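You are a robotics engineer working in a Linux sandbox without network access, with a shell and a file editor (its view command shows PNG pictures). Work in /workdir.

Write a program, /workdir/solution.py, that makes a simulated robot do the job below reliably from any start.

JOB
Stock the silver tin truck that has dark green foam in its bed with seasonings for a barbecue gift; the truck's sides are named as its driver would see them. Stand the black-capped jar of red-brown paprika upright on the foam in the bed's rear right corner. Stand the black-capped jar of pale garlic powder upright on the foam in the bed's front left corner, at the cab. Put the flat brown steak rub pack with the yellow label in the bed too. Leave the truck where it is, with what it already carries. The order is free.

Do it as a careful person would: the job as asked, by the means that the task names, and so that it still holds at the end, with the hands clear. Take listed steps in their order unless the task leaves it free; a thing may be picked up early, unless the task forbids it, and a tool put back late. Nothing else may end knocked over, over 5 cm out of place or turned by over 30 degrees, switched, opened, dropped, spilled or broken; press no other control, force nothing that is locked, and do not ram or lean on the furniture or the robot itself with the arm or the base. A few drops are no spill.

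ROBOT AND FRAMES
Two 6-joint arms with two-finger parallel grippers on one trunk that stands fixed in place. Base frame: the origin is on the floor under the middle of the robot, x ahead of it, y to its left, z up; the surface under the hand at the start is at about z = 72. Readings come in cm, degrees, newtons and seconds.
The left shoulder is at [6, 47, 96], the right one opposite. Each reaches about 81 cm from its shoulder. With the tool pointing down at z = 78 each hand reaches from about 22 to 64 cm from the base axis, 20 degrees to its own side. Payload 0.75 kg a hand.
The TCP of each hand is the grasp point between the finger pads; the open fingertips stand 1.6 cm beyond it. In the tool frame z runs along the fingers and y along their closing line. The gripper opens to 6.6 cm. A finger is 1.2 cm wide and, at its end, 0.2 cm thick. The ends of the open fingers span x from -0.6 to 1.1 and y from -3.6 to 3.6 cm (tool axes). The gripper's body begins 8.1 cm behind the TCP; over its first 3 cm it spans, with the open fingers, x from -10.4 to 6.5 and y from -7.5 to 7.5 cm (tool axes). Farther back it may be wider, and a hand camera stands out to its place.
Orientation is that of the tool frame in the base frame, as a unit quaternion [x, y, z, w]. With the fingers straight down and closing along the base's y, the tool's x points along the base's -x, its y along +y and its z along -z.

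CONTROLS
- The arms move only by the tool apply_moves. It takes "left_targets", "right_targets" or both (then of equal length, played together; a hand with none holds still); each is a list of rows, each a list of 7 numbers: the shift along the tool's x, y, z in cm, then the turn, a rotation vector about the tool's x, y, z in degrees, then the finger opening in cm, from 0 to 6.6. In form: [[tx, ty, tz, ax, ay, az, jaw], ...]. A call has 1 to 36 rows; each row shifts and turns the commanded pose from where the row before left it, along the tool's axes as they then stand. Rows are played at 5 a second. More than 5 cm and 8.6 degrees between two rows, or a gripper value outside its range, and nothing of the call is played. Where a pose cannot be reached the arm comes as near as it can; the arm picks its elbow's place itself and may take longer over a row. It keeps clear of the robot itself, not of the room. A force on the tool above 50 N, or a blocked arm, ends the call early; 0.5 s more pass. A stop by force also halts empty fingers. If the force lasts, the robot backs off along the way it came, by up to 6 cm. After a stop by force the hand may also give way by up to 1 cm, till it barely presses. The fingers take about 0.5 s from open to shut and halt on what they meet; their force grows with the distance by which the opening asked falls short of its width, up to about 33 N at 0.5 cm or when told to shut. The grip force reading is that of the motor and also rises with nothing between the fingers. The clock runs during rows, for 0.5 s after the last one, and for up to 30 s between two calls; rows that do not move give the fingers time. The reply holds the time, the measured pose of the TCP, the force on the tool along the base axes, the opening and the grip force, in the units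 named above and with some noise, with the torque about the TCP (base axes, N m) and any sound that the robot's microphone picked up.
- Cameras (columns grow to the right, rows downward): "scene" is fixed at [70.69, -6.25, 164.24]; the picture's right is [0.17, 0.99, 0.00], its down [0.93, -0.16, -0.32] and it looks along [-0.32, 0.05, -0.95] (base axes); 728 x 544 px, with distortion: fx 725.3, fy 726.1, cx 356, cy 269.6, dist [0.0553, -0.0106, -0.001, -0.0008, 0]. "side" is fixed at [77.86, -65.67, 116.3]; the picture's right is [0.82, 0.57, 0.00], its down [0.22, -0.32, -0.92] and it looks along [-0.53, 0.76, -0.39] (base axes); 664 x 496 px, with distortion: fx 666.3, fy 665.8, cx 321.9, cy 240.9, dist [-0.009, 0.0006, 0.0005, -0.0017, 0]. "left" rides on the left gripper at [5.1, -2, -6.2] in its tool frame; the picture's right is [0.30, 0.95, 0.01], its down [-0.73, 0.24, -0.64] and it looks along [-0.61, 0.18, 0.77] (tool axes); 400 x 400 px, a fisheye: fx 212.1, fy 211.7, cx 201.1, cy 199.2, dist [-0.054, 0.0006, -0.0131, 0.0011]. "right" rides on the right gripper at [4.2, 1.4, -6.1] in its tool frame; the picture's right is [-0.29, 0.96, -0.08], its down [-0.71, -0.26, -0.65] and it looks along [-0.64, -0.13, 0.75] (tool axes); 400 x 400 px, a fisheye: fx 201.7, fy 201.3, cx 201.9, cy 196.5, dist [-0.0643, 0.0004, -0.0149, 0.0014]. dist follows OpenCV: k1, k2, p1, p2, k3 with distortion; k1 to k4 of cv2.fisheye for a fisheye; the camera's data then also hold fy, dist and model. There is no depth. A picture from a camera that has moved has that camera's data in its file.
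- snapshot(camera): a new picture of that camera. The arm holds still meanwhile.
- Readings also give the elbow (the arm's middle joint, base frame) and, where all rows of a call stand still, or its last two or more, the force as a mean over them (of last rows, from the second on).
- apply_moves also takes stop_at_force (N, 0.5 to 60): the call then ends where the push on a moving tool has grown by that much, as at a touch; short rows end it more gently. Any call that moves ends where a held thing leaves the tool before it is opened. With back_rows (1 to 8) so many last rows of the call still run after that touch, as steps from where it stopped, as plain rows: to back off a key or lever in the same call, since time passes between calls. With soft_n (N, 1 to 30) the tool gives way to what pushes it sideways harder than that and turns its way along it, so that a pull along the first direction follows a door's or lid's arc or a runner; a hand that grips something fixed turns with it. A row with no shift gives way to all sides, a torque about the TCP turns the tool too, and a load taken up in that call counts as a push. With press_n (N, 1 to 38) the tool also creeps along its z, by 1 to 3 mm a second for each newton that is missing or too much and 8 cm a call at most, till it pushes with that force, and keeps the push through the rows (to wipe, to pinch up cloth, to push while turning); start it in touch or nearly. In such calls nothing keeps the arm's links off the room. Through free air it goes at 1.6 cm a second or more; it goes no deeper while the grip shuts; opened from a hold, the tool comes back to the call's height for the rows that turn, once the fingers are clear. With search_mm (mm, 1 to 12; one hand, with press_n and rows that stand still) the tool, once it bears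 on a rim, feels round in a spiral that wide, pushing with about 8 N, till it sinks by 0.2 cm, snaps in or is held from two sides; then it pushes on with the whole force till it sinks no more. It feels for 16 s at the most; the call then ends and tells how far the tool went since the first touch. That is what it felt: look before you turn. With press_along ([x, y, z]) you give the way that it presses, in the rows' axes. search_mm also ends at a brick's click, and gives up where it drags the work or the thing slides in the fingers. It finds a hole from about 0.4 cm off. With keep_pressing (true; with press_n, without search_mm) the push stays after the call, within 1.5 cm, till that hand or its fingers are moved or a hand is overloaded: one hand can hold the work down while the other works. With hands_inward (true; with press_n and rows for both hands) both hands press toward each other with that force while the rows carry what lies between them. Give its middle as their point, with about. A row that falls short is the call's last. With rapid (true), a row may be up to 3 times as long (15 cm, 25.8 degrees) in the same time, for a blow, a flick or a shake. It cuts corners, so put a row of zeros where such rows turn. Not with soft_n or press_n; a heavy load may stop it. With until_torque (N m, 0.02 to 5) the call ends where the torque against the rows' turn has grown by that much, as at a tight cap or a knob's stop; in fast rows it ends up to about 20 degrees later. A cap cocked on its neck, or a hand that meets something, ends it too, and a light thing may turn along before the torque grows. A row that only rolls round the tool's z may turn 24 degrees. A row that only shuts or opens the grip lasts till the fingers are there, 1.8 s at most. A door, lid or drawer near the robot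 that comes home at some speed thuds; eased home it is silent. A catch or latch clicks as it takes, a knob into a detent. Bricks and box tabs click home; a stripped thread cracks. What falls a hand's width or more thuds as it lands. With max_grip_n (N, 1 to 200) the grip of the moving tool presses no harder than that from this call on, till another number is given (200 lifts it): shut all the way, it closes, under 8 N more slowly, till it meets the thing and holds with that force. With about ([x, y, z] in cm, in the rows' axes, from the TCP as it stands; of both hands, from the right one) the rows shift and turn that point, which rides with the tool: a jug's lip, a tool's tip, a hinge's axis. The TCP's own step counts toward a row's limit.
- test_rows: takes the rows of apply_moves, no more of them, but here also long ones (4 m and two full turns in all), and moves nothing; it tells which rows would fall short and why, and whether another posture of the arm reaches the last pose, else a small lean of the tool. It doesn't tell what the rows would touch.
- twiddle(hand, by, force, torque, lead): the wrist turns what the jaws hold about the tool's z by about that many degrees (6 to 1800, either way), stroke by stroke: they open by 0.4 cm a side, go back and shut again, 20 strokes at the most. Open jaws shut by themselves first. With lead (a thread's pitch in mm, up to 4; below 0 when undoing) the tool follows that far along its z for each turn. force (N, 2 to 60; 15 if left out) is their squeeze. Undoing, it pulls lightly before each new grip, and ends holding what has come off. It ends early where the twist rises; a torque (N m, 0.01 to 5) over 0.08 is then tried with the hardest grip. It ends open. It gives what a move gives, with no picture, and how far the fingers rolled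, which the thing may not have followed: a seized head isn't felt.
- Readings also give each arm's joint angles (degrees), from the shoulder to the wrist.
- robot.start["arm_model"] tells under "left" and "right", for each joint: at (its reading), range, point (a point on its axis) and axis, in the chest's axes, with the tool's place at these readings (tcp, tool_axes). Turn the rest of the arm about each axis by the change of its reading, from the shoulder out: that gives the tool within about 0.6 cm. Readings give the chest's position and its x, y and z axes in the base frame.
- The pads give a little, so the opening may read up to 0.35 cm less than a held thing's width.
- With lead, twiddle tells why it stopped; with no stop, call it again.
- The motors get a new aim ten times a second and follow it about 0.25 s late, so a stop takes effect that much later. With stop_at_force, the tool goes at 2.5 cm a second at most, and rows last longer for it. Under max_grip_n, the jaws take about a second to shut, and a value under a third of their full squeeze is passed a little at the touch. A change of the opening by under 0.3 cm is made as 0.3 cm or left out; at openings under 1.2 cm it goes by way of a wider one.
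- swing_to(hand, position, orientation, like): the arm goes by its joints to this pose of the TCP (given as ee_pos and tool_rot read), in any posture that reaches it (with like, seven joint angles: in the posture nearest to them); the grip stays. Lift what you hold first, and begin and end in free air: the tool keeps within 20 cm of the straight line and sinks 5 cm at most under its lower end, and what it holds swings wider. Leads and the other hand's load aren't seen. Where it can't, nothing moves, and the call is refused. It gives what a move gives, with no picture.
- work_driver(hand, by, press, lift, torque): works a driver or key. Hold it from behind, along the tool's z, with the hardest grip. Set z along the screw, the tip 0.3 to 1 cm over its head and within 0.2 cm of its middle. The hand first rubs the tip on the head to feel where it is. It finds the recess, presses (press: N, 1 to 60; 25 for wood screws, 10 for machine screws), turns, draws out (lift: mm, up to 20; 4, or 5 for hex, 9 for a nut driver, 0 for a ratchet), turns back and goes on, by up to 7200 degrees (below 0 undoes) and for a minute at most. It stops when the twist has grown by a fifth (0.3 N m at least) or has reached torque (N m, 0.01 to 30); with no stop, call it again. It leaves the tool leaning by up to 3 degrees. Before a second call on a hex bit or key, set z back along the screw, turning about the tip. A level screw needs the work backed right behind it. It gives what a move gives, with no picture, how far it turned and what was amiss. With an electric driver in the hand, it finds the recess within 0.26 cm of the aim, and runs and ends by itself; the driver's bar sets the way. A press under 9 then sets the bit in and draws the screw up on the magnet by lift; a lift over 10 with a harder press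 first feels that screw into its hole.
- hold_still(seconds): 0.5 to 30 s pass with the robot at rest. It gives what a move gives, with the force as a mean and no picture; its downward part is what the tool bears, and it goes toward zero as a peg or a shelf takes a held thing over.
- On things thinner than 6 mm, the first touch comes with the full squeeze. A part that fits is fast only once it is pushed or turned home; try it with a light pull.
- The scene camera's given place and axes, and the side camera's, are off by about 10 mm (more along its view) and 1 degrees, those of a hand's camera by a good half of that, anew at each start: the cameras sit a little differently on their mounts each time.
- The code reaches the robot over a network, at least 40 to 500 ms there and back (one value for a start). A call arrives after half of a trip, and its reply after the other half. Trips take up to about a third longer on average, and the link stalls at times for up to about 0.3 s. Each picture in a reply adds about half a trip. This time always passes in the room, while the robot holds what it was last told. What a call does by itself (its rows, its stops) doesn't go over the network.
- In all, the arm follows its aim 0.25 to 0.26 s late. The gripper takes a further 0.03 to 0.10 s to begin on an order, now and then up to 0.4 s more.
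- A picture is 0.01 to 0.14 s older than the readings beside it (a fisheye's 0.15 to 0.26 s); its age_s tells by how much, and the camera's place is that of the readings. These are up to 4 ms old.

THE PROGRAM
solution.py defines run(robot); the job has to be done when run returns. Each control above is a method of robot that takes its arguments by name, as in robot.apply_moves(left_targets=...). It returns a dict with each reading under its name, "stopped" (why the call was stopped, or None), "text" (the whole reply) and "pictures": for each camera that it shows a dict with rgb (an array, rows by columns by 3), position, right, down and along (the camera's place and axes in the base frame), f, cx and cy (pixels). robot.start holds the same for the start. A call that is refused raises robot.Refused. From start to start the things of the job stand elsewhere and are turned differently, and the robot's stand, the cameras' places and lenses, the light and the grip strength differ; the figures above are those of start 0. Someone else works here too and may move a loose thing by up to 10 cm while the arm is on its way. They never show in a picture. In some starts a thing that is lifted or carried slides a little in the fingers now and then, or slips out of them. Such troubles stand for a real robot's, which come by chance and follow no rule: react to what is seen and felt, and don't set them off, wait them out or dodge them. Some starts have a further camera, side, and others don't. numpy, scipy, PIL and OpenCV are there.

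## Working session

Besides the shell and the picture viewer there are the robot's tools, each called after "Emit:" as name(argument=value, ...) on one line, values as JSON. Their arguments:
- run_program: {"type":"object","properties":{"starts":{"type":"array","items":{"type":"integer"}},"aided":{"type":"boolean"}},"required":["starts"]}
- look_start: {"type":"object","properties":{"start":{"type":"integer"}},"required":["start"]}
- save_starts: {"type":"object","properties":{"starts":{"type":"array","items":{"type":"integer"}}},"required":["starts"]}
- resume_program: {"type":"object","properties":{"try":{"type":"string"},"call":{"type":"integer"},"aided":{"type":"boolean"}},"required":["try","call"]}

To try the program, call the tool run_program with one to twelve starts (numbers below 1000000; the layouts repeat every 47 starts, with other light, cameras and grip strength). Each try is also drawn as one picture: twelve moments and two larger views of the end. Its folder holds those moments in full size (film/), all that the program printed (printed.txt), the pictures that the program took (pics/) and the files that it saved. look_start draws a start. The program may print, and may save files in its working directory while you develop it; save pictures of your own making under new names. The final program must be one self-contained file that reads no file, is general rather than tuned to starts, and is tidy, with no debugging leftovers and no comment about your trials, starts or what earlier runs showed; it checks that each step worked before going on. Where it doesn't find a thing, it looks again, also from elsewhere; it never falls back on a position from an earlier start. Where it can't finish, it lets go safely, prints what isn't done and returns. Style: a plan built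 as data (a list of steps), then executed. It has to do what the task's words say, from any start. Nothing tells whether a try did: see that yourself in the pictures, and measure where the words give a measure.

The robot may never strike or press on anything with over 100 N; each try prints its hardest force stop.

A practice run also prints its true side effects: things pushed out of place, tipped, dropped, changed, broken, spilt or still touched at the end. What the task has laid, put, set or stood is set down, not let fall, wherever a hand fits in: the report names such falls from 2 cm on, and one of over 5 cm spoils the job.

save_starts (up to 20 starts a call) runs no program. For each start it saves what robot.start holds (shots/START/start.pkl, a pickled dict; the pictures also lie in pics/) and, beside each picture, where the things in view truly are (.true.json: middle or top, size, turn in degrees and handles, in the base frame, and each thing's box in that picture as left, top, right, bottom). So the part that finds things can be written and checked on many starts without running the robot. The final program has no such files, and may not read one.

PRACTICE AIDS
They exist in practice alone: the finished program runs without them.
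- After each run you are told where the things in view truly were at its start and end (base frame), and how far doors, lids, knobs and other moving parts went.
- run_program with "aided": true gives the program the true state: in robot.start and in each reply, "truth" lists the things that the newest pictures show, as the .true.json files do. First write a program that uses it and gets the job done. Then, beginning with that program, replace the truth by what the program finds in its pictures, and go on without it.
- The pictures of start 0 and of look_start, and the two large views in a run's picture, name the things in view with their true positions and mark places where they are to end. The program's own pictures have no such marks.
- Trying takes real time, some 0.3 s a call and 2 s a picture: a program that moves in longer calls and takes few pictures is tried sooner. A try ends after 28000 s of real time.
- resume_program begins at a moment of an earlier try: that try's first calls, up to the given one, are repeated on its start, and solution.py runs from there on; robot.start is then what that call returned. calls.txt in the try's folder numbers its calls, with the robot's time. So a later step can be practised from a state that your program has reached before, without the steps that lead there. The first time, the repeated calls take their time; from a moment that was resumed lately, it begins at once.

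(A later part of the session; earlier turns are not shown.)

Emit:
run_program(starts=[34,35,36,37,38], aided=false)

```text
start 34: the program ran to its end; ended at 612 s after 223 calls; force stops 0; side effects: none; picture: runs/030_start34/film.png
truly, at the start (base frame, cm): paprika jar middle [41.8, -14.5, 76.5], turned -104.0 degrees; truck bed's rear right corner top [51.9, 10.5, 76.5], turned -95.0 degrees; garlic jar middle [41.1, 36.2, 76.7], turned -28.0 degrees; truck bed's front left corner top [56.0, -0.9, 76.3], turned -95.0 degrees; steak rub pack middle [37.2, -7.9, 76.7], turned 165.0 degrees; gift truck bed top [53.9, 5.1, 76.8], turned -95.0 degrees; jar cap middle [41.8, -14.5, 80.2], turned -104.0 degrees; gift truck front right wheel middle [46.0, -8.9, 74.7], turned to 0.0 degrees (shut 0.0, open 360.0); tin gift truck middle [53.4, -0.2, 78.5], turned -95.0 degrees; jar cap middle [41.1, 36.2, 80.6], turned -28.0 degrees; gift truck rear right wheel middle [47.7, 10.0, 74.7], turned to 0.0 degrees (shut 0.0, open 360.0); paper shred tuft middle [58.9, 1.6, 78.9]; floral foam block middle [53.9, 5.1, 75.3], turned -95.0 degrees; cocoa candy bar middle [57.5, 5.7, 79.3], turned 26.0 degrees; lemon candy bar middle [57.7, 7.4, 79.3], turned 26.0 degrees; paper shred tuft middle [58.5, 10.2, 77.3]
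truly, at the end (base frame, cm): paprika jar middle [52.1, 10.8, 80.7], turned -43.0 degrees; truck bed's rear right corner top [52.0, 10.6, 76.5], turned -95.0 degrees; garlic jar middle [56.0, -0.8, 80.7], turned -159.0 degrees; truck bed's front left corner top [56.0, -0.7, 76.3], turned -95.0 degrees; steak rub pack middle [51.4, 3.2, 81.2], turned 146.0 degrees; gift truck bed top [53.9, 5.3, 76.8], turned -95.0 degrees; mint candy bar middle [45.6, -38.3, 72.9], turned -48.0 degrees; wooden heart middle [47.3, -52.2, 72.5], turned -70.0 degrees; cherry candy bar middle [53.8, -41.1, 72.9], turned -101.0 degrees; wooden heart middle [53.7, -50.5, 72.5], turned -120.0 degrees; glue gun switch middle [60.4, -62.8, 81.6], slid to 0.0 (shut 0.0, open 0.8); hot glue stick middle [62.8, -44.6, 77.7], turned 160.0 degrees; hot glue stick middle [63.8, -46.7, 77.7], turned -110.0 degrees; hot glue stick middle [61.9, -62.2, 80.5], turned 50.0 degrees; stick-on gift bow middle [59.4, 43.3, 73.3], turned -138.0 degrees; hot glue stick middle [64.8, -43.6, 77.7], turned 70.0 degrees
truly, parts that move: gift truck front right wheel turns from 0 (shut) to 360 (open) degrees: 0 at the start, -5.6 to 0 on the way, -5.6 at the end; gift truck rear right wheel turns from 0 (shut) to 360 (open) degrees: 0 at the start, -5.7 to 0 on the way, -5.6 at the end; glue gun switch slides from 0 (shut) to 8 (open) mm: 0 at the start, 0 to 0 on the way, 0 at the end; gift truck rear left wheel turns from 0 (shut) to 360 (open) degrees: 0 at the start, -5.7 to 0 on the way, -5.6 at the end; gift truck front left wheel turns from 0 (shut) to 360 (open) degrees: 0 at the start, 0 to 0 on the way, 0 at the end

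start 35: the program ran to its end; ended at 450 s after 184 calls; force stops 0; side effects: none; picture: runs/030_start35/film.png
truly, at the start (base frame, cm): paprika jar middle [42.9, -24.0, 77.7], turned 79.0 degrees; truck bed's rear right corner top [50.1, 9.1, 77.3], turned -95.0 degrees; garlic jar middle [43.2, 15.9, 77.5], turned -109.0 degrees; truck bed's front left corner top [54.2, -2.3, 77.1], turned -95.0 degrees; steak rub pack middle [26.6, -18.8, 77.3], turned 176.0 degrees; gift truck bed top [52.0, 3.7, 77.6], turned -95.0 degrees; jar cap middle [42.9, -24.0, 81.9], turned 79.0 degrees; jar cap middle [43.2, 15.9, 81.4], turned -109.0 degrees; gift truck front right wheel middle [44.1, -10.4, 75.5], turned to 0.0 degrees (shut 0.0, open 360.0); tin gift truck middle [51.6, -1.6, 79.3], turned -95.0 degrees; gift truck rear right wheel middle [45.8, 8.7, 75.5], turned to 0.0 degrees (shut 0.0, open 360.0); lemon candy bar middle [55.9, 6.0, 80.1], turned 2.0 degrees; cocoa candy bar middle [55.7, 4.3, 80.1], turned 8.0 degrees; floral foam block middle [52.0, 3.7, 76.1], turned -95.0 degrees; paper shred tuft middle [54.1, 0.4, 78.1]; paper shred tuft middle [56.1, 8.9, 78.1]
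truly, at the end (base frame, cm): paprika jar middle [50.1, 9.5, 82.0], turned 168.0 degrees; truck bed's rear right corner top [50.2, 9.1, 77.3], turned -95.0 degrees; garlic jar middle [54.3, -2.4, 81.6], turned 149.0 degrees; truck bed's front left corner top [54.3, -2.4, 77.1], turned -95.0 degrees; steak rub pack middle [49.7, 1.4, 81.8], turned 25.0 degrees; gift truck bed top [52.1, 3.7, 77.6], turned -95.0 degrees; wooden heart middle [45.4, -50.8, 73.3], turned -71.0 degrees; mint candy bar middle [49.4, -35.8, 73.6], turned -115.0 degrees; wooden heart middle [53.7, -51.2, 73.3], turned -136.0 degrees; glue gun switch middle [60.7, -62.4, 82.4], slid to 0.0 (shut 0.0, open 0.9); cherry candy bar middle [56.7, -41.0, 73.6], turned -116.0 degrees; hot glue stick middle [62.3, -61.7, 81.3], turned 49.0 degrees; hot glue stick middle [64.8, -42.4, 78.5], turned 145.0 degrees; hot glue stick middle [65.3, -44.7, 78.5], turned -124.0 degrees; hot glue gun middle [60.0, -62.7, 78.1], turned 23.0 degrees; paper shred tuft middle [53.0, -28.3, 74.0]
truly, parts that move: gift truck front right wheel turns from 0 (shut) to 360 (open) degrees: 0 at the start, -0.1 to 5.8 on the way, -0.1 at the end; gift truck rear right wheel turns from 0 (shut) to 360 (open) degrees: 0 at the start, -0.2 to 5.7 on the way, -0.1 at the end; glue gun switch slides from 0 (shut) to 9 (open) mm: 0 at the start, 0 to 0 on the way, 0 at the end; gift truck rear left wheel turns from 0 (shut) to 360 (open) degrees: 0 at the start, 0 to 6.1 on the way, 0.9 at the end; gift truck front left wheel turns from 0 (shut) to 360 (open) degrees: 0 at the start, 0 to 0 on the way, 0 at the end

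start 36: the program ran to its end; ended at 608 s after 246 calls; force stops 0; side effects: none; picture: runs/030_start36/film.png
truly, at the start (base frame, cm): paprika jar middle [45.9, -27.5, 76.2], turned -45.0 degrees; truck bed's rear right corner top [53.1, 5.9, 75.8], turned -87.0 degrees; garlic jar middle [39.1, 19.4, 75.9], turned 168.0 degrees; truck bed's front left corner top [58.6, -4.6, 75.6], turned -87.0 degrees; steak rub pack middle [30.0, -18.5, 75.8], turned -147.0 degrees; gift truck bed top [55.7, 0.9, 76.1], turned -87.0 degrees; jar cap middle [39.1, 19.4, 79.8], turned 168.0 degrees; jar cap middle [45.9, -27.5, 80.4], turned -45.0 degrees; gift truck front right wheel middle [50.0, -13.8, 74.0], turned to 0.0 degrees (shut 0.0, open 360.0); gift truck rear right wheel middle [49.0, 4.9, 74.0], turned to 0.0 degrees (shut 0.0, open 360.0); tin gift truck middle [56.0, -4.3, 77.8], turned -87.0 degrees; lemon candy bar middle [59.1, 3.7, 78.5], turned -13.0 degrees; cocoa candy bar middle [59.2, 2.0, 78.5], turned 0.0 degrees; paper shred tuft middle [56.2, -29.5, 72.5]; floral foam block middle [55.7, 0.9, 74.6], turned -87.0 degrees; paper shred tuft middle [59.6, 6.5, 76.5]
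truly, at the end (base frame, cm): paprika jar middle [53.5, 6.4, 80.4], turned 52.0 degrees; truck bed's rear right corner top [53.4, 6.2, 75.8], turned -87.0 degrees; garlic jar middle [59.0, -4.4, 79.9], turned 97.0 degrees; truck bed's front left corner top [58.9, -4.4, 75.6], turned -87.0 degrees; steak rub pack middle [54.2, -1.5, 80.2], turned -28.0 degrees; gift truck bed top [56.1, 1.1, 76.0], turned -88.0 degrees; mint candy bar middle [48.9, -39.1, 72.2], turned -50.0 degrees; wooden heart middle [49.5, -49.7, 71.9], turned -107.0 degrees; wooden heart middle [58.7, -50.0, 71.9], turned -104.0 degrees; cherry candy bar middle [60.0, -41.2, 72.2], turned -104.0 degrees; glue gun switch middle [66.1, -62.2, 80.7], slid to 0.0 (shut 0.0, open 0.8); hot glue stick middle [67.6, -50.8, 76.9], turned -150.0 degrees; paper shred tuft middle [56.2, -29.5, 72.5]; hot glue stick middle [68.1, -48.6, 76.9], turned 121.0 degrees; hot glue stick middle [67.5, -61.5, 79.7], turned 53.0 degrees; hot glue stick middle [69.8, -51.3, 76.9], turned -59.0 degrees
truly, parts that move: gift truck front right wheel turns from 0 (shut) to 360 (open) degrees: 0 at the start, -4.1 to 0 on the way, -3.4 at the end; gift truck rear right wheel turns from 0 (shut) to 360 (open) degrees: 0 at the start, -12.4 to 0 on the way, -10.4 at the end; glue gun switch slides from 0 (shut) to 8 (open) mm: 0 at the start, 0 to 0 on the way, 0 at the end; gift truck rear left wheel turns from 0 (shut) to 360 (open) degrees: 0 at the start, -8.2 to 0 on the way, -7.3 at the end; gift truck front left wheel turns from 0 (shut) to 360 (open) degrees: 0 at the start, -5.6 to 0 on the way, -5.6 at the end

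start 37: the program ran to its end; ended at 571 s after 219 calls; force stops 0; side effects: none; picture: runs/030_start37/film.png
truly, at the start (base frame, cm): paprika jar middle [43.3, -18.6, 78.5], turned -105.0 degrees; truck bed's rear right corner top [45.2, 8.4, 78.5], turned -90.0 degrees; garlic jar middle [36.1, 35.9, 78.7], turned 38.0 degrees; truck bed's front left corner top [50.4, -2.9, 78.3], turned -90.0 degrees; steak rub pack middle [40.1, -25.7, 78.5], turned 101.0 degrees; gift truck bed top [47.7, 3.0, 78.8], turned -90.0 degrees; jar cap middle [43.3, -18.6, 82.2], turned -105.0 degrees; jar cap middle [36.1, 35.9, 82.8], turned 38.0 degrees; gift truck rear right wheel middle [40.9, 7.5, 76.7], turned to 0.0 degrees (shut 0.0, open 360.0); lemon candy bar middle [51.4, 5.8, 81.4], turned -12.0 degrees; paper shred tuft middle [52.1, 8.7, 79.3]; cocoa candy bar middle [51.4, 4.0, 81.4], turned 5.0 degrees; gift truck front right wheel middle [40.9, -12.0, 76.7], turned to 0.0 degrees (shut 0.0, open 360.0); floral foam block middle [47.7, 3.0, 77.3], turned -90.0 degrees; tin gift truck middle [47.7, -2.4, 80.6], turned -90.0 degrees; paper shred tuft middle [51.1, 0.3, 79.5]
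truly, at the end (base frame, cm): paprika jar middle [44.7, 8.7, 82.8], turned -134.0 degrees; truck bed's rear right corner top [45.2, 8.2, 78.5], turned -90.0 degrees; garlic jar middle [50.3, -3.1, 82.9], turned -81.0 degrees; truck bed's front left corner top [50.4, -3.1, 78.3], turned -90.0 degrees; steak rub pack middle [45.4, 0.5, 83.2], turned 30.0 degrees; gift truck bed top [47.7, 2.8, 78.8], turned -90.0 degrees; wooden heart middle [45.3, -50.1, 74.5], turned -37.0 degrees; stick-on gift bow middle [54.0, 48.4, 75.2], turned -87.0 degrees; mint candy bar middle [53.9, -38.3, 74.8], turned -106.0 degrees; wooden heart middle [54.7, -51.7, 74.5], turned -115.0 degrees; cherry candy bar middle [58.2, -43.6, 74.8], turned -104.0 degrees; glue gun switch middle [62.5, -63.2, 83.7], slid to 0.0 (shut 0.0, open 0.9); paper shred tuft middle [51.6, -29.4, 75.2]; hot glue stick middle [66.2, -45.5, 79.7], turned 160.0 degrees; hot glue stick middle [64.0, -62.5, 82.6], turned 55.0 degrees; hot glue stick middle [67.2, -47.7, 79.7], turned -109.0 degrees
truly, parts that move: gift truck rear right wheel turns from 0 (shut) to 360 (open) degrees: 0 at the start, 0 to 5.8 on the way, 5.8 at the end; gift truck front right wheel turns from 0 (shut) to 360 (open) degrees: 0 at the start, 0 to 5.7 on the way, 5.7 at the end; gift truck front left wheel turns from 0 (shut) to 360 (open) degrees: 0 at the start, 0 to 5.7 on the way, 5.7 at the end; glue gun switch slides from 0 (shut) to 9 (open) mm: 0 at the start, 0 to 0 on the way, 0 at the end; gift truck rear left wheel turns from 0 (shut) to 360 (open) degrees: 0 at the start, 0 to 5.7 on the way, 5.7 at the end
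Setback: the steak rub pack has shifted in the fingers.

start 38: the program ran to its end; ended at 490 s after 186 calls; force stops 0; side effects: none; picture: runs/030_start38/film.png
truly, at the start (base frame, cm): paprika jar middle [43.9, -13.7, 78.0], turned -144.0 degrees; truck bed's rear right corner top [43.2, 15.7, 77.5], turned -85.0 degrees; garlic jar middle [32.6, 29.2, 77.7], turned -94.0 degrees; truck bed's front left corner top [49.2, 4.9, 77.3], turned -85.0 degrees; steak rub pack middle [36.4, -19.2, 77.5], turned 172.0 degrees; gift truck bed top [46.1, 10.6, 77.8], turned -85.0 degrees; jar cap middle [32.6, 29.2, 81.7], turned -94.0 degrees; jar cap middle [43.9, -13.7, 82.3], turned -144.0 degrees; gift truck rear right wheel middle [39.0, 14.4, 75.7], turned to 0.0 degrees (shut 0.0, open 360.0); lemon candy bar middle [49.5, 13.6, 80.4], turned 56.0 degrees; cocoa candy bar middle [49.6, 11.8, 80.4], turned 56.0 degrees; gift truck front right wheel middle [40.6, -4.9, 75.7], turned to 0.0 degrees (shut 0.0, open 360.0); paper shred tuft middle [49.8, 16.4, 78.3]; floral foam block middle [46.1, 10.6, 76.3], turned -85.0 degrees; paper shred tuft middle [51.7, 8.0, 80.0]; tin gift truck middle [46.5, 5.2, 79.6], turned -85.0 degrees
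truly, at the end (base frame, cm): paprika jar middle [43.6, 15.9, 82.3], turned -67.0 degrees; truck bed's rear right corner top [43.6, 15.7, 77.5], turned -86.0 degrees; garlic jar middle [49.6, 4.9, 81.9], turned -90.0 degrees; truck bed's front left corner top [49.6, 4.9, 77.3], turned -86.0 degrees; steak rub pack middle [44.3, 8.2, 82.1], turned -145.0 degrees; gift truck bed top [46.4, 10.6, 77.8], turned -86.0 degrees; stick-on gift bow middle [44.8, 52.8, 74.2], turned -132.0 degrees; wooden heart middle [46.1, -45.2, 73.5], turned -99.0 degrees; box lid middle [42.4, 68.8, 82.1], turned -87.0 degrees; mint candy bar middle [49.2, -30.0, 73.9], turned -116.0 degrees; jar cap middle [43.4, 16.0, 86.6], turned -67.0 degrees; gift box middle [42.4, 68.8, 77.7], turned -87.0 degrees; wooden heart middle [58.4, -41.9, 73.5], turned -69.0 degrees; hot glue stick middle [67.7, -53.2, 81.6], turned 59.0 degrees; nougat multipack middle [61.5, 40.3, 74.0], turned 4.0 degrees; hot glue gun middle [65.6, -54.5, 78.3], turned 33.0 degrees
truly, parts that move: gift truck rear right wheel turns from 0 (shut) to 360 (open) degrees: 0 at the start, -5.7 to 0 on the way, -5.7 at the end; gift truck front right wheel turns from 0 (shut) to 360 (open) degrees: 0 at the start, -5.6 to 0 on the way, -5.6 at the end; gift truck rear left wheel turns from 0 (shut) to 360 (open) degrees: 0 at the start, -5.7 to 0 on the way, -5.7 at the end; gift truck front left wheel turns from 0 (shut) to 360 (open) degrees: 0 at the start, 0 to 0 on the way, 0 at the end
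```

```bash
cd /workdir && cat > dev/endpics.py <<'E'
import sys,glob,cv2,numpy as np
cols=[]
for r in sys.argv[1:]:
    fs=sorted(glob.glob(f'/workdir/runs/{r}/pics/*.png'))
    hand=[f for f in fs if 'left' in f or 'right' in f]
    ims=[cv2.resize(cv2.imread(f)[0:260,60:340],(364,338),interpolation=cv2.INTER_CUBIC) for f in (hand[-5],hand[-4],hand[-1])]
    c=np.vstack(ims); cv2.putText(c,r,(5,18),0,.6,(0,255,255),2); cols.append(c); print(r,len(fs),[f.split('/')[-1] for f in fs[-3:]])
cv2.imwrite('/workdir/view/end.png',np.hstack(cols))
E
python3 dev/endpics.py 030_start34 030_start35 030_start36 030_start37 030_start38
```

```text
030_start34 73 ['259_left.png', '262_left.png', '264_left.png']
030_start35 64 ['214_left.png', '216_left.png', '219_left.png']
030_start36 83 ['278_left.png', '284_right.png', '286_right.png']
030_start37 74 ['252_left.png', '254_left.png', '257_left.png']
030_start38 63 ['217_left.png', '219_left.png', '223_left.png']
```

View /workdir/view/end.png

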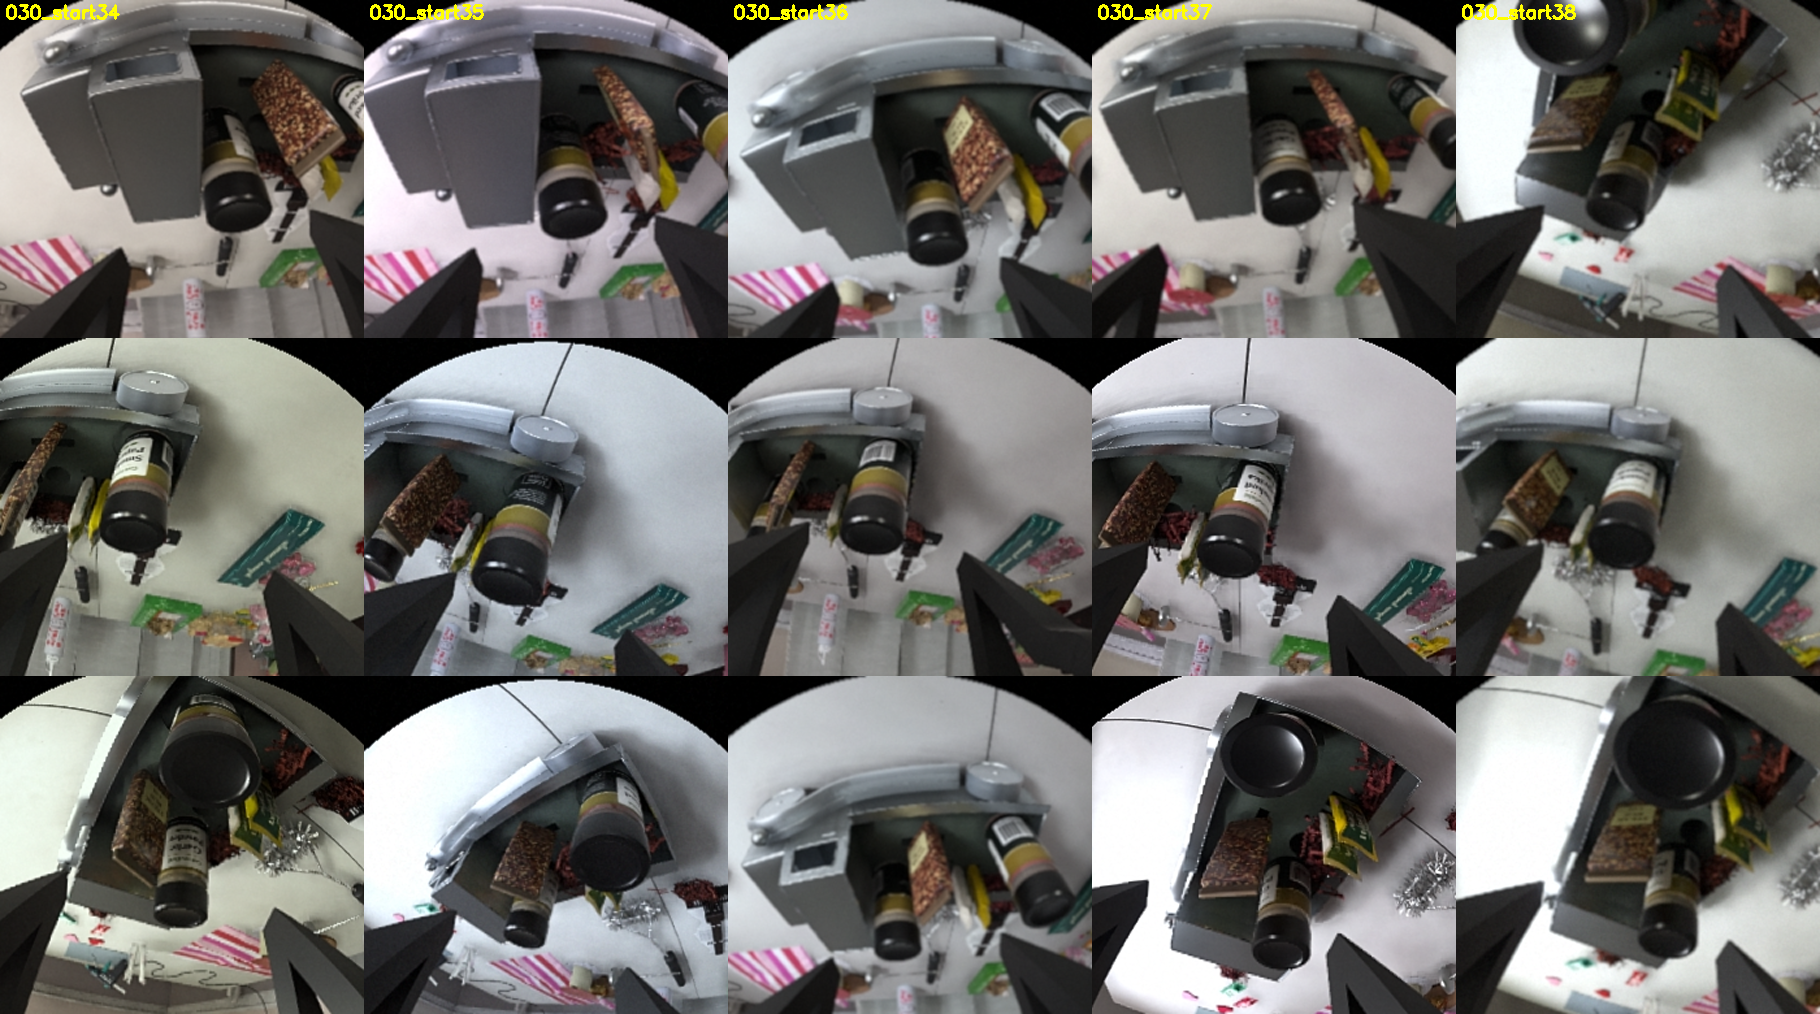

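Emit:
run_program(starts=[39,40,41,42], aided=false)

```text
start 39: the program ran to its end; ended at 484 s after 185 calls; force stops 0; side effects: none; picture: runs/031_start39/film.png
truly, at the start (base frame, cm): paprika jar middle [48.1, -10.3, 76.7], turned -170.0 degrees; truck bed's rear right corner top [47.2, 18.8, 76.7], turned -78.0 degrees; garlic jar middle [36.4, 27.9, 76.9], turned 59.0 degrees; truck bed's front left corner top [54.4, 8.9, 76.6], turned -78.0 degrees; steak rub pack middle [39.3, -12.1, 76.9], turned 147.0 degrees; gift truck bed top [50.6, 14.1, 77.0], turned -78.0 degrees; jar cap middle [36.4, 27.9, 80.9], turned 59.0 degrees; gift truck rear right wheel middle [43.2, 17.1, 74.9], turned to 0.0 degrees (shut 0.0, open 360.0); lemon candy bar middle [53.6, 17.5, 79.6], turned 1.0 degrees; cocoa candy bar middle [54.0, 15.7, 79.6], turned 17.0 degrees; paper shred tuft middle [53.8, 20.5, 77.5]; jar cap middle [48.1, -10.3, 80.5], turned -170.0 degrees; floral foam block middle [50.6, 14.1, 75.5], turned -78.0 degrees; paper shred tuft middle [56.5, 12.2, 79.2]; gift truck rear left wheel middle [56.3, 19.8, 74.9], turned to 0.0 degrees (shut 0.0, open 360.0); gift truck front right wheel middle [47.1, -1.8, 74.9], turned to 0.0 degrees (shut 0.0, open 360.0)
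truly, at the end (base frame, cm): paprika jar middle [46.9, 18.8, 81.0], turned -75.0 degrees; truck bed's rear right corner top [47.2, 18.5, 76.7], turned -78.0 degrees; garlic jar middle [54.5, 8.6, 81.1], turned 65.0 degrees; truck bed's front left corner top [54.5, 8.7, 76.5], turned -78.0 degrees; steak rub pack middle [49.0, 11.0, 81.4], turned -160.0 degrees; gift truck bed top [50.7, 13.9, 77.0], turned -78.0 degrees; jar cap middle [46.8, 18.9, 84.8], turned -75.0 degrees; wooden heart middle [56.8, -33.1, 72.7], turned -33.0 degrees; paper shred tuft middle [53.8, 20.2, 77.5]; nougat multipack middle [65.6, 45.9, 73.2], turned 6.0 degrees; lemon candy bar middle [53.7, 17.2, 79.6], turned 54.0 degrees; wooden heart middle [65.7, -39.1, 72.7], turned -54.0 degrees; gift truck rear right wheel middle [43.2, 16.8, 74.9], turned to 5.6 degrees (shut 0.0, open 360.0); foil heart bag middle [68.8, 52.4, 73.6], turned 6.0 degrees; cocoa candy bar middle [54.1, 15.5, 79.6], turned -154.0 degrees; mint candy bar middle [57.9, -23.4, 73.0], turned -145.0 degrees
truly, parts that move: gift truck rear right wheel turns from 0 (shut) to 360 (open) degrees: 0 at the start, 0 to 5.8 on the way, 5.6 at the end; gift truck rear left wheel turns from 0 (shut) to 360 (open) degrees: 0 at the start, 0 to 5.9 on the way, 5.6 at the end; gift truck front right wheel turns from 0 (shut) to 360 (open) degrees: 0 at the start, 0 to 5.6 on the way, 5.6 at the end; gift truck front left wheel turns from 0 (shut) to 360 (open) degrees: 0 at the start, 0 to 5.7 on the way, 5.7 at the end

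start 40: the program ran to its end; ended at 521 s after 187 calls; force stops 0; side effects: none; picture: runs/031_start40/film.png
truly, at the start (base frame, cm): paprika jar middle [51.8, -19.5, 77.4], turned -28.0 degrees; truck bed's rear right corner top [49.9, 9.5, 77.3], turned -91.0 degrees; garlic jar middle [42.8, 26.5, 77.5], turned 142.0 degrees; truck bed's front left corner top [54.8, -1.6, 77.1], turned -91.0 degrees; steak rub pack middle [37.6, -21.1, 77.3], turned 12.0 degrees; gift truck bed top [52.3, 4.3, 77.6], turned -91.0 degrees; jar cap middle [42.8, 26.5, 81.5], turned 142.0 degrees; jar cap middle [51.8, -19.5, 81.3], turned -28.0 degrees; gift truck front right wheel middle [45.4, -10.4, 75.5], turned to 0.0 degrees (shut 0.0, open 360.0); gift truck rear right wheel middle [45.7, 8.7, 75.5], turned to 0.0 degrees (shut 0.0, open 360.0); tin gift truck middle [52.2, -1.0, 79.4], turned -91.0 degrees; lemon candy bar middle [55.9, 6.9, 80.1], turned 21.0 degrees; cocoa candy bar middle [55.9, 5.1, 80.1], turned 25.0 degrees; paper shred tuft middle [56.7, 9.7, 78.1]; floral foam block middle [52.3, 4.3, 76.1], turned -91.0 degrees; paper shred tuft middle [55.5, 1.5, 78.3]
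truly, at the end (base frame, cm): paprika jar middle [49.9, 9.8, 81.7], turned -76.0 degrees; truck bed's rear right corner top [49.8, 9.3, 77.3], turned -91.0 degrees; garlic jar middle [54.9, -1.7, 81.6], turned 31.0 degrees; truck bed's front left corner top [54.8, -1.7, 77.1], turned -91.0 degrees; steak rub pack middle [49.8, 1.7, 81.9], turned 31.0 degrees; gift truck bed top [52.2, 4.0, 77.6], turned -90.0 degrees; stick-on gift bow middle [47.9, 49.5, 74.0], turned -110.0 degrees; mint candy bar middle [47.3, -39.7, 73.7], turned -85.0 degrees; hot glue stick middle [61.3, -50.6, 78.5], turned 154.0 degrees; wooden heart middle [53.3, -51.0, 73.3], turned -47.0 degrees; wooden heart middle [54.0, -43.4, 73.3], turned -74.0 degrees; hot glue stick middle [62.0, -52.7, 78.5], turned -117.0 degrees; hot glue stick middle [63.6, -49.8, 78.5], turned 63.0 degrees; hot glue stick middle [64.3, -52.0, 78.5], turned -26.0 degrees; glue stick glass middle [62.8, -51.3, 75.9], turned -46.0 degrees; glue gun switch middle [66.0, -61.0, 82.4], slid to 0.0 (shut 0.0, open 0.9)
truly, parts that move: gift truck front right wheel turns from 0 (shut) to 360 (open) degrees: 0 at the start, 0 to 7.8 on the way, 5.6 at the end; gift truck rear right wheel turns from 0 (shut) to 360 (open) degrees: 0 at the start, 0 to 8.7 on the way, 8.3 at the end; gift truck rear left wheel turns from 0 (shut) to 360 (open) degrees: 0 at the start, 0 to 10.5 on the way, 8.5 at the end; gift truck front left wheel turns from 0 (shut) to 360 (open) degrees: 0 at the start, 0 to 7.4 on the way, 5.7 at the end; glue gun switch slides from 0 (shut) to 9 (open) mm: 0 at the start, 0 to 0 on the way, 0 at the end

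start 41: the program ran to its end; ended at 698 s after 285 calls; force stops 0; side effects: none; picture: runs/031_start41/film.png
truly, at the start (base frame, cm): paprika jar middle [47.8, -14.0, 76.7], turned -47.0 degrees; truck bed's rear right corner top [51.6, 13.8, 76.7], turned -93.0 degrees; garlic jar middle [48.0, 40.9, 76.8], turned -136.0 degrees; truck bed's front left corner top [56.1, 2.7, 76.5], turned -93.0 degrees; steak rub pack middle [40.2, -0.2, 76.8], turned 97.0 degrees; gift truck bed top [53.7, 8.5, 77.0], turned -93.0 degrees; jar cap middle [47.8, -14.0, 80.5], turned -47.0 degrees; gift truck front right wheel middle [46.5, -5.8, 74.9], turned to 0.0 degrees (shut 0.0, open 360.0); tin gift truck middle [53.5, 3.2, 78.7], turned -93.0 degrees; gift truck rear right wheel middle [47.4, 13.2, 74.9], turned to 0.0 degrees (shut 0.0, open 360.0); gift truck front left wheel middle [59.7, -6.4, 74.9], turned to 0.0 degrees (shut 0.0, open 360.0); paper shred tuft middle [56.2, -23.2, 73.4]; paper shred tuft middle [57.0, 5.7, 77.6]; jar cap middle [48.0, 40.9, 80.8], turned -136.0 degrees; cocoa candy bar middle [57.4, 9.3, 79.4], turned 3.0 degrees; lemon candy bar middle [57.5, 11.0, 79.4], turned -20.0 degrees
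truly, at the end (base frame, cm): paprika jar middle [51.9, 14.0, 80.9], turned 15.0 degrees; truck bed's rear right corner top [51.8, 13.9, 76.6], turned -93.0 degrees; garlic jar middle [56.3, 2.6, 80.9], turned 108.0 degrees; truck bed's front left corner top [56.3, 2.7, 76.5], turned -93.0 degrees; steak rub pack middle [51.4, 6.0, 81.3], turned 145.0 degrees; gift truck bed top [53.9, 8.7, 76.9], turned -93.0 degrees; wooden heart middle [48.9, -40.6, 72.7], turned -61.0 degrees; mint candy bar middle [50.2, -30.7, 73.0], turned -137.0 degrees; hot glue stick middle [66.9, -56.0, 80.6], turned 51.0 degrees; wooden heart middle [60.6, -45.9, 72.7], turned -144.0 degrees; hot glue gun middle [64.7, -57.0, 77.4], turned 25.0 degrees; hot glue stick middle [68.5, -36.5, 77.8], turned -179.0 degrees; glue gun board middle [61.2, -58.8, 72.6], turned -93.0 degrees; jar cap middle [51.8, 14.1, 84.7], turned 15.0 degrees; cherry candy bar middle [62.7, -32.2, 73.0], turned -113.0 degrees; hot glue stick middle [70.2, -38.2, 77.8], turned -89.0 degrees
truly, parts that move: gift truck front right wheel turns from 0 (shut) to 360 (open) degrees: 0 at the start, -5.9 to 0 on the way, -5.9 at the end; gift truck rear right wheel turns from 0 (shut) to 360 (open) degrees: 0 at the start, -5.7 to 0 on the way, -5.7 at the end; gift truck front left wheel turns from 0 (shut) to 360 (open) degrees: 0 at the start, -3.6 to 0 on the way, -2.4 at the end; gift truck rear left wheel turns from 0 (shut) to 360 (open) degrees: 0 at the start, -5.5 to 0 on the way, -4.7 at the end; glue gun trigger turns from 0 (shut) to 26 (open) degrees: -0 at the start, -0 to -0 on the way, -0 at the end
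Setback: the steak rub pack is no longer where it was.
Setback: the steak rub pack is no longer where it was.

start 42: the program ran to its end; ended at 695 s after 245 calls; force stops 0; side effects: none; picture: runs/031_start42/film.png
truly, at the start (base frame, cm): paprika jar middle [41.7, -28.8, 77.4], turned -55.0 degrees; truck bed's rear right corner top [47.8, 9.0, 77.4], turned -100.0 degrees; garlic jar middle [39.6, 16.3, 77.6], turned -110.0 degrees; truck bed's front left corner top [50.9, -3.0, 77.2], turned -100.0 degrees; steak rub pack middle [29.8, -20.2, 77.7], turned -64.0 degrees; gift truck bed top [49.3, 3.3, 77.7], turned -100.0 degrees; jar cap middle [39.6, 16.3, 81.6], turned -110.0 degrees; jar cap middle [41.7, -28.8, 81.2], turned -55.0 degrees; gift truck rear right wheel middle [43.4, 8.9, 75.6], turned to 0.0 degrees (shut 0.0, open 360.0); gift truck front right wheel middle [40.0, -10.2, 75.6], turned to 0.0 degrees (shut 0.0, open 360.0); tin gift truck middle [48.3, -2.0, 79.5], turned -100.0 degrees; cocoa candy bar middle [53.0, 3.5, 80.2], turned -20.0 degrees; lemon candy bar middle [53.3, 5.3, 80.2], turned -20.0 degrees; floral foam block middle [49.3, 3.3, 76.2], turned -100.0 degrees; paper shred tuft middle [52.0, 0.0, 78.3]; paper shred tuft middle [54.4, 8.1, 78.2]
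truly, at the end (base frame, cm): paprika jar middle [47.7, 8.7, 81.7], turned -90.0 degrees; truck bed's rear right corner top [47.8, 8.7, 77.4], turned -101.0 degrees; garlic jar middle [50.7, -3.2, 81.7], turned 177.0 degrees; truck bed's front left corner top [50.7, -3.3, 77.2], turned -101.0 degrees; steak rub pack middle [46.3, 1.1, 82.3], turned -40.0 degrees; gift truck bed top [49.1, 3.0, 77.7], turned -101.0 degrees; stick-on gift bow middle [48.1, 47.8, 74.1], turned -131.0 degrees; mint candy bar middle [46.4, -42.5, 73.7], turned -113.0 degrees; wooden heart middle [43.8, -54.9, 73.3], turned -91.0 degrees; box lid middle [60.1, 57.5, 82.0], turned -100.0 degrees; wooden heart middle [50.6, -52.2, 73.3], turned -135.0 degrees; paper shred tuft middle [51.8, -30.8, 74.0]; gift box middle [60.1, 57.5, 77.6], turned -100.0 degrees; hot glue stick middle [65.4, -44.9, 78.6], turned -167.0 degrees; glue gun switch middle [61.7, -64.8, 82.5], slid to 0.0 (shut 0.0, open 0.9); cherry candy bar middle [59.8, -38.7, 73.7], turned -67.0 degrees
truly, parts that move: gift truck rear right wheel turns from 0 (shut) to 360 (open) degrees: 0 at the start, -5.6 to 5.6 on the way, -5.6 at the end; gift truck front right wheel turns from 0 (shut) to 360 (open) degrees: 0 at the start, -6.1 to 5.6 on the way, -5.6 at the end; gift truck front left wheel turns from 0 (shut) to 360 (open) degrees: 0 at the start, -5.6 to 5.6 on the way, -5.6 at the end; glue gun switch slides from 0 (shut) to 9 (open) mm: 0 at the start, 0 to 0 on the way, 0 at the end; gift truck rear left wheel turns from 0 (shut) to 360 (open) degrees: 0 at the start, -5.6 to 5.6 on the way, -5.6 at the end
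Setback: the steak rub pack has shifted in the fingers.
```

```bash
cd /workdir && python3 dev/endpics.py 031_start39 031_start40 031_start41 031_start42; head -c 600 runs/031_start41/calls.txt
```

```text
031_start39 63 ['217_left.png', '219_left.png', '221_left.png']
031_start40 63 ['219_left.png', '221_left.png', '224_left.png']
031_start41 96 ['320_left.png', '324_left.png', '327_left.png']
031_start42 80 ['281_left.png', '283_left.png', '286_left.png']
1 1.2 s apply_moves
2 6.2 s apply_moves
3 7.9 s apply_moves
4 13.1 s apply_moves
5 13.9 s snapshot
6 14.8 s snapshot
7 15.7 s snapshot
8 24.9 s apply_moves
9 26.3 s apply_moves
10 27.1 s snapshot
11 30.4 s apply_moves
12 32.1 s apply_moves
13 32.9 s snapshot
14 36.4 s apply_moves
15 37.2 s snapshot
16 40.9 s apply_moves
17 41.7 s snapshot
18 44.8 s apply_moves
19 45.6 s snapshot
20 49.6 s apply_moves
21 54.0 s apply_moves
22 58.4 s apply_moves
23 60.0 s apply_moves
24 60.8 s snapshot
25 64.1 s apply_moves
26 65.5 s apply_moves
27 66.3 s snapshot
28 69.9 s apply_moves
29 71.1 s apply_moves
30 7
```

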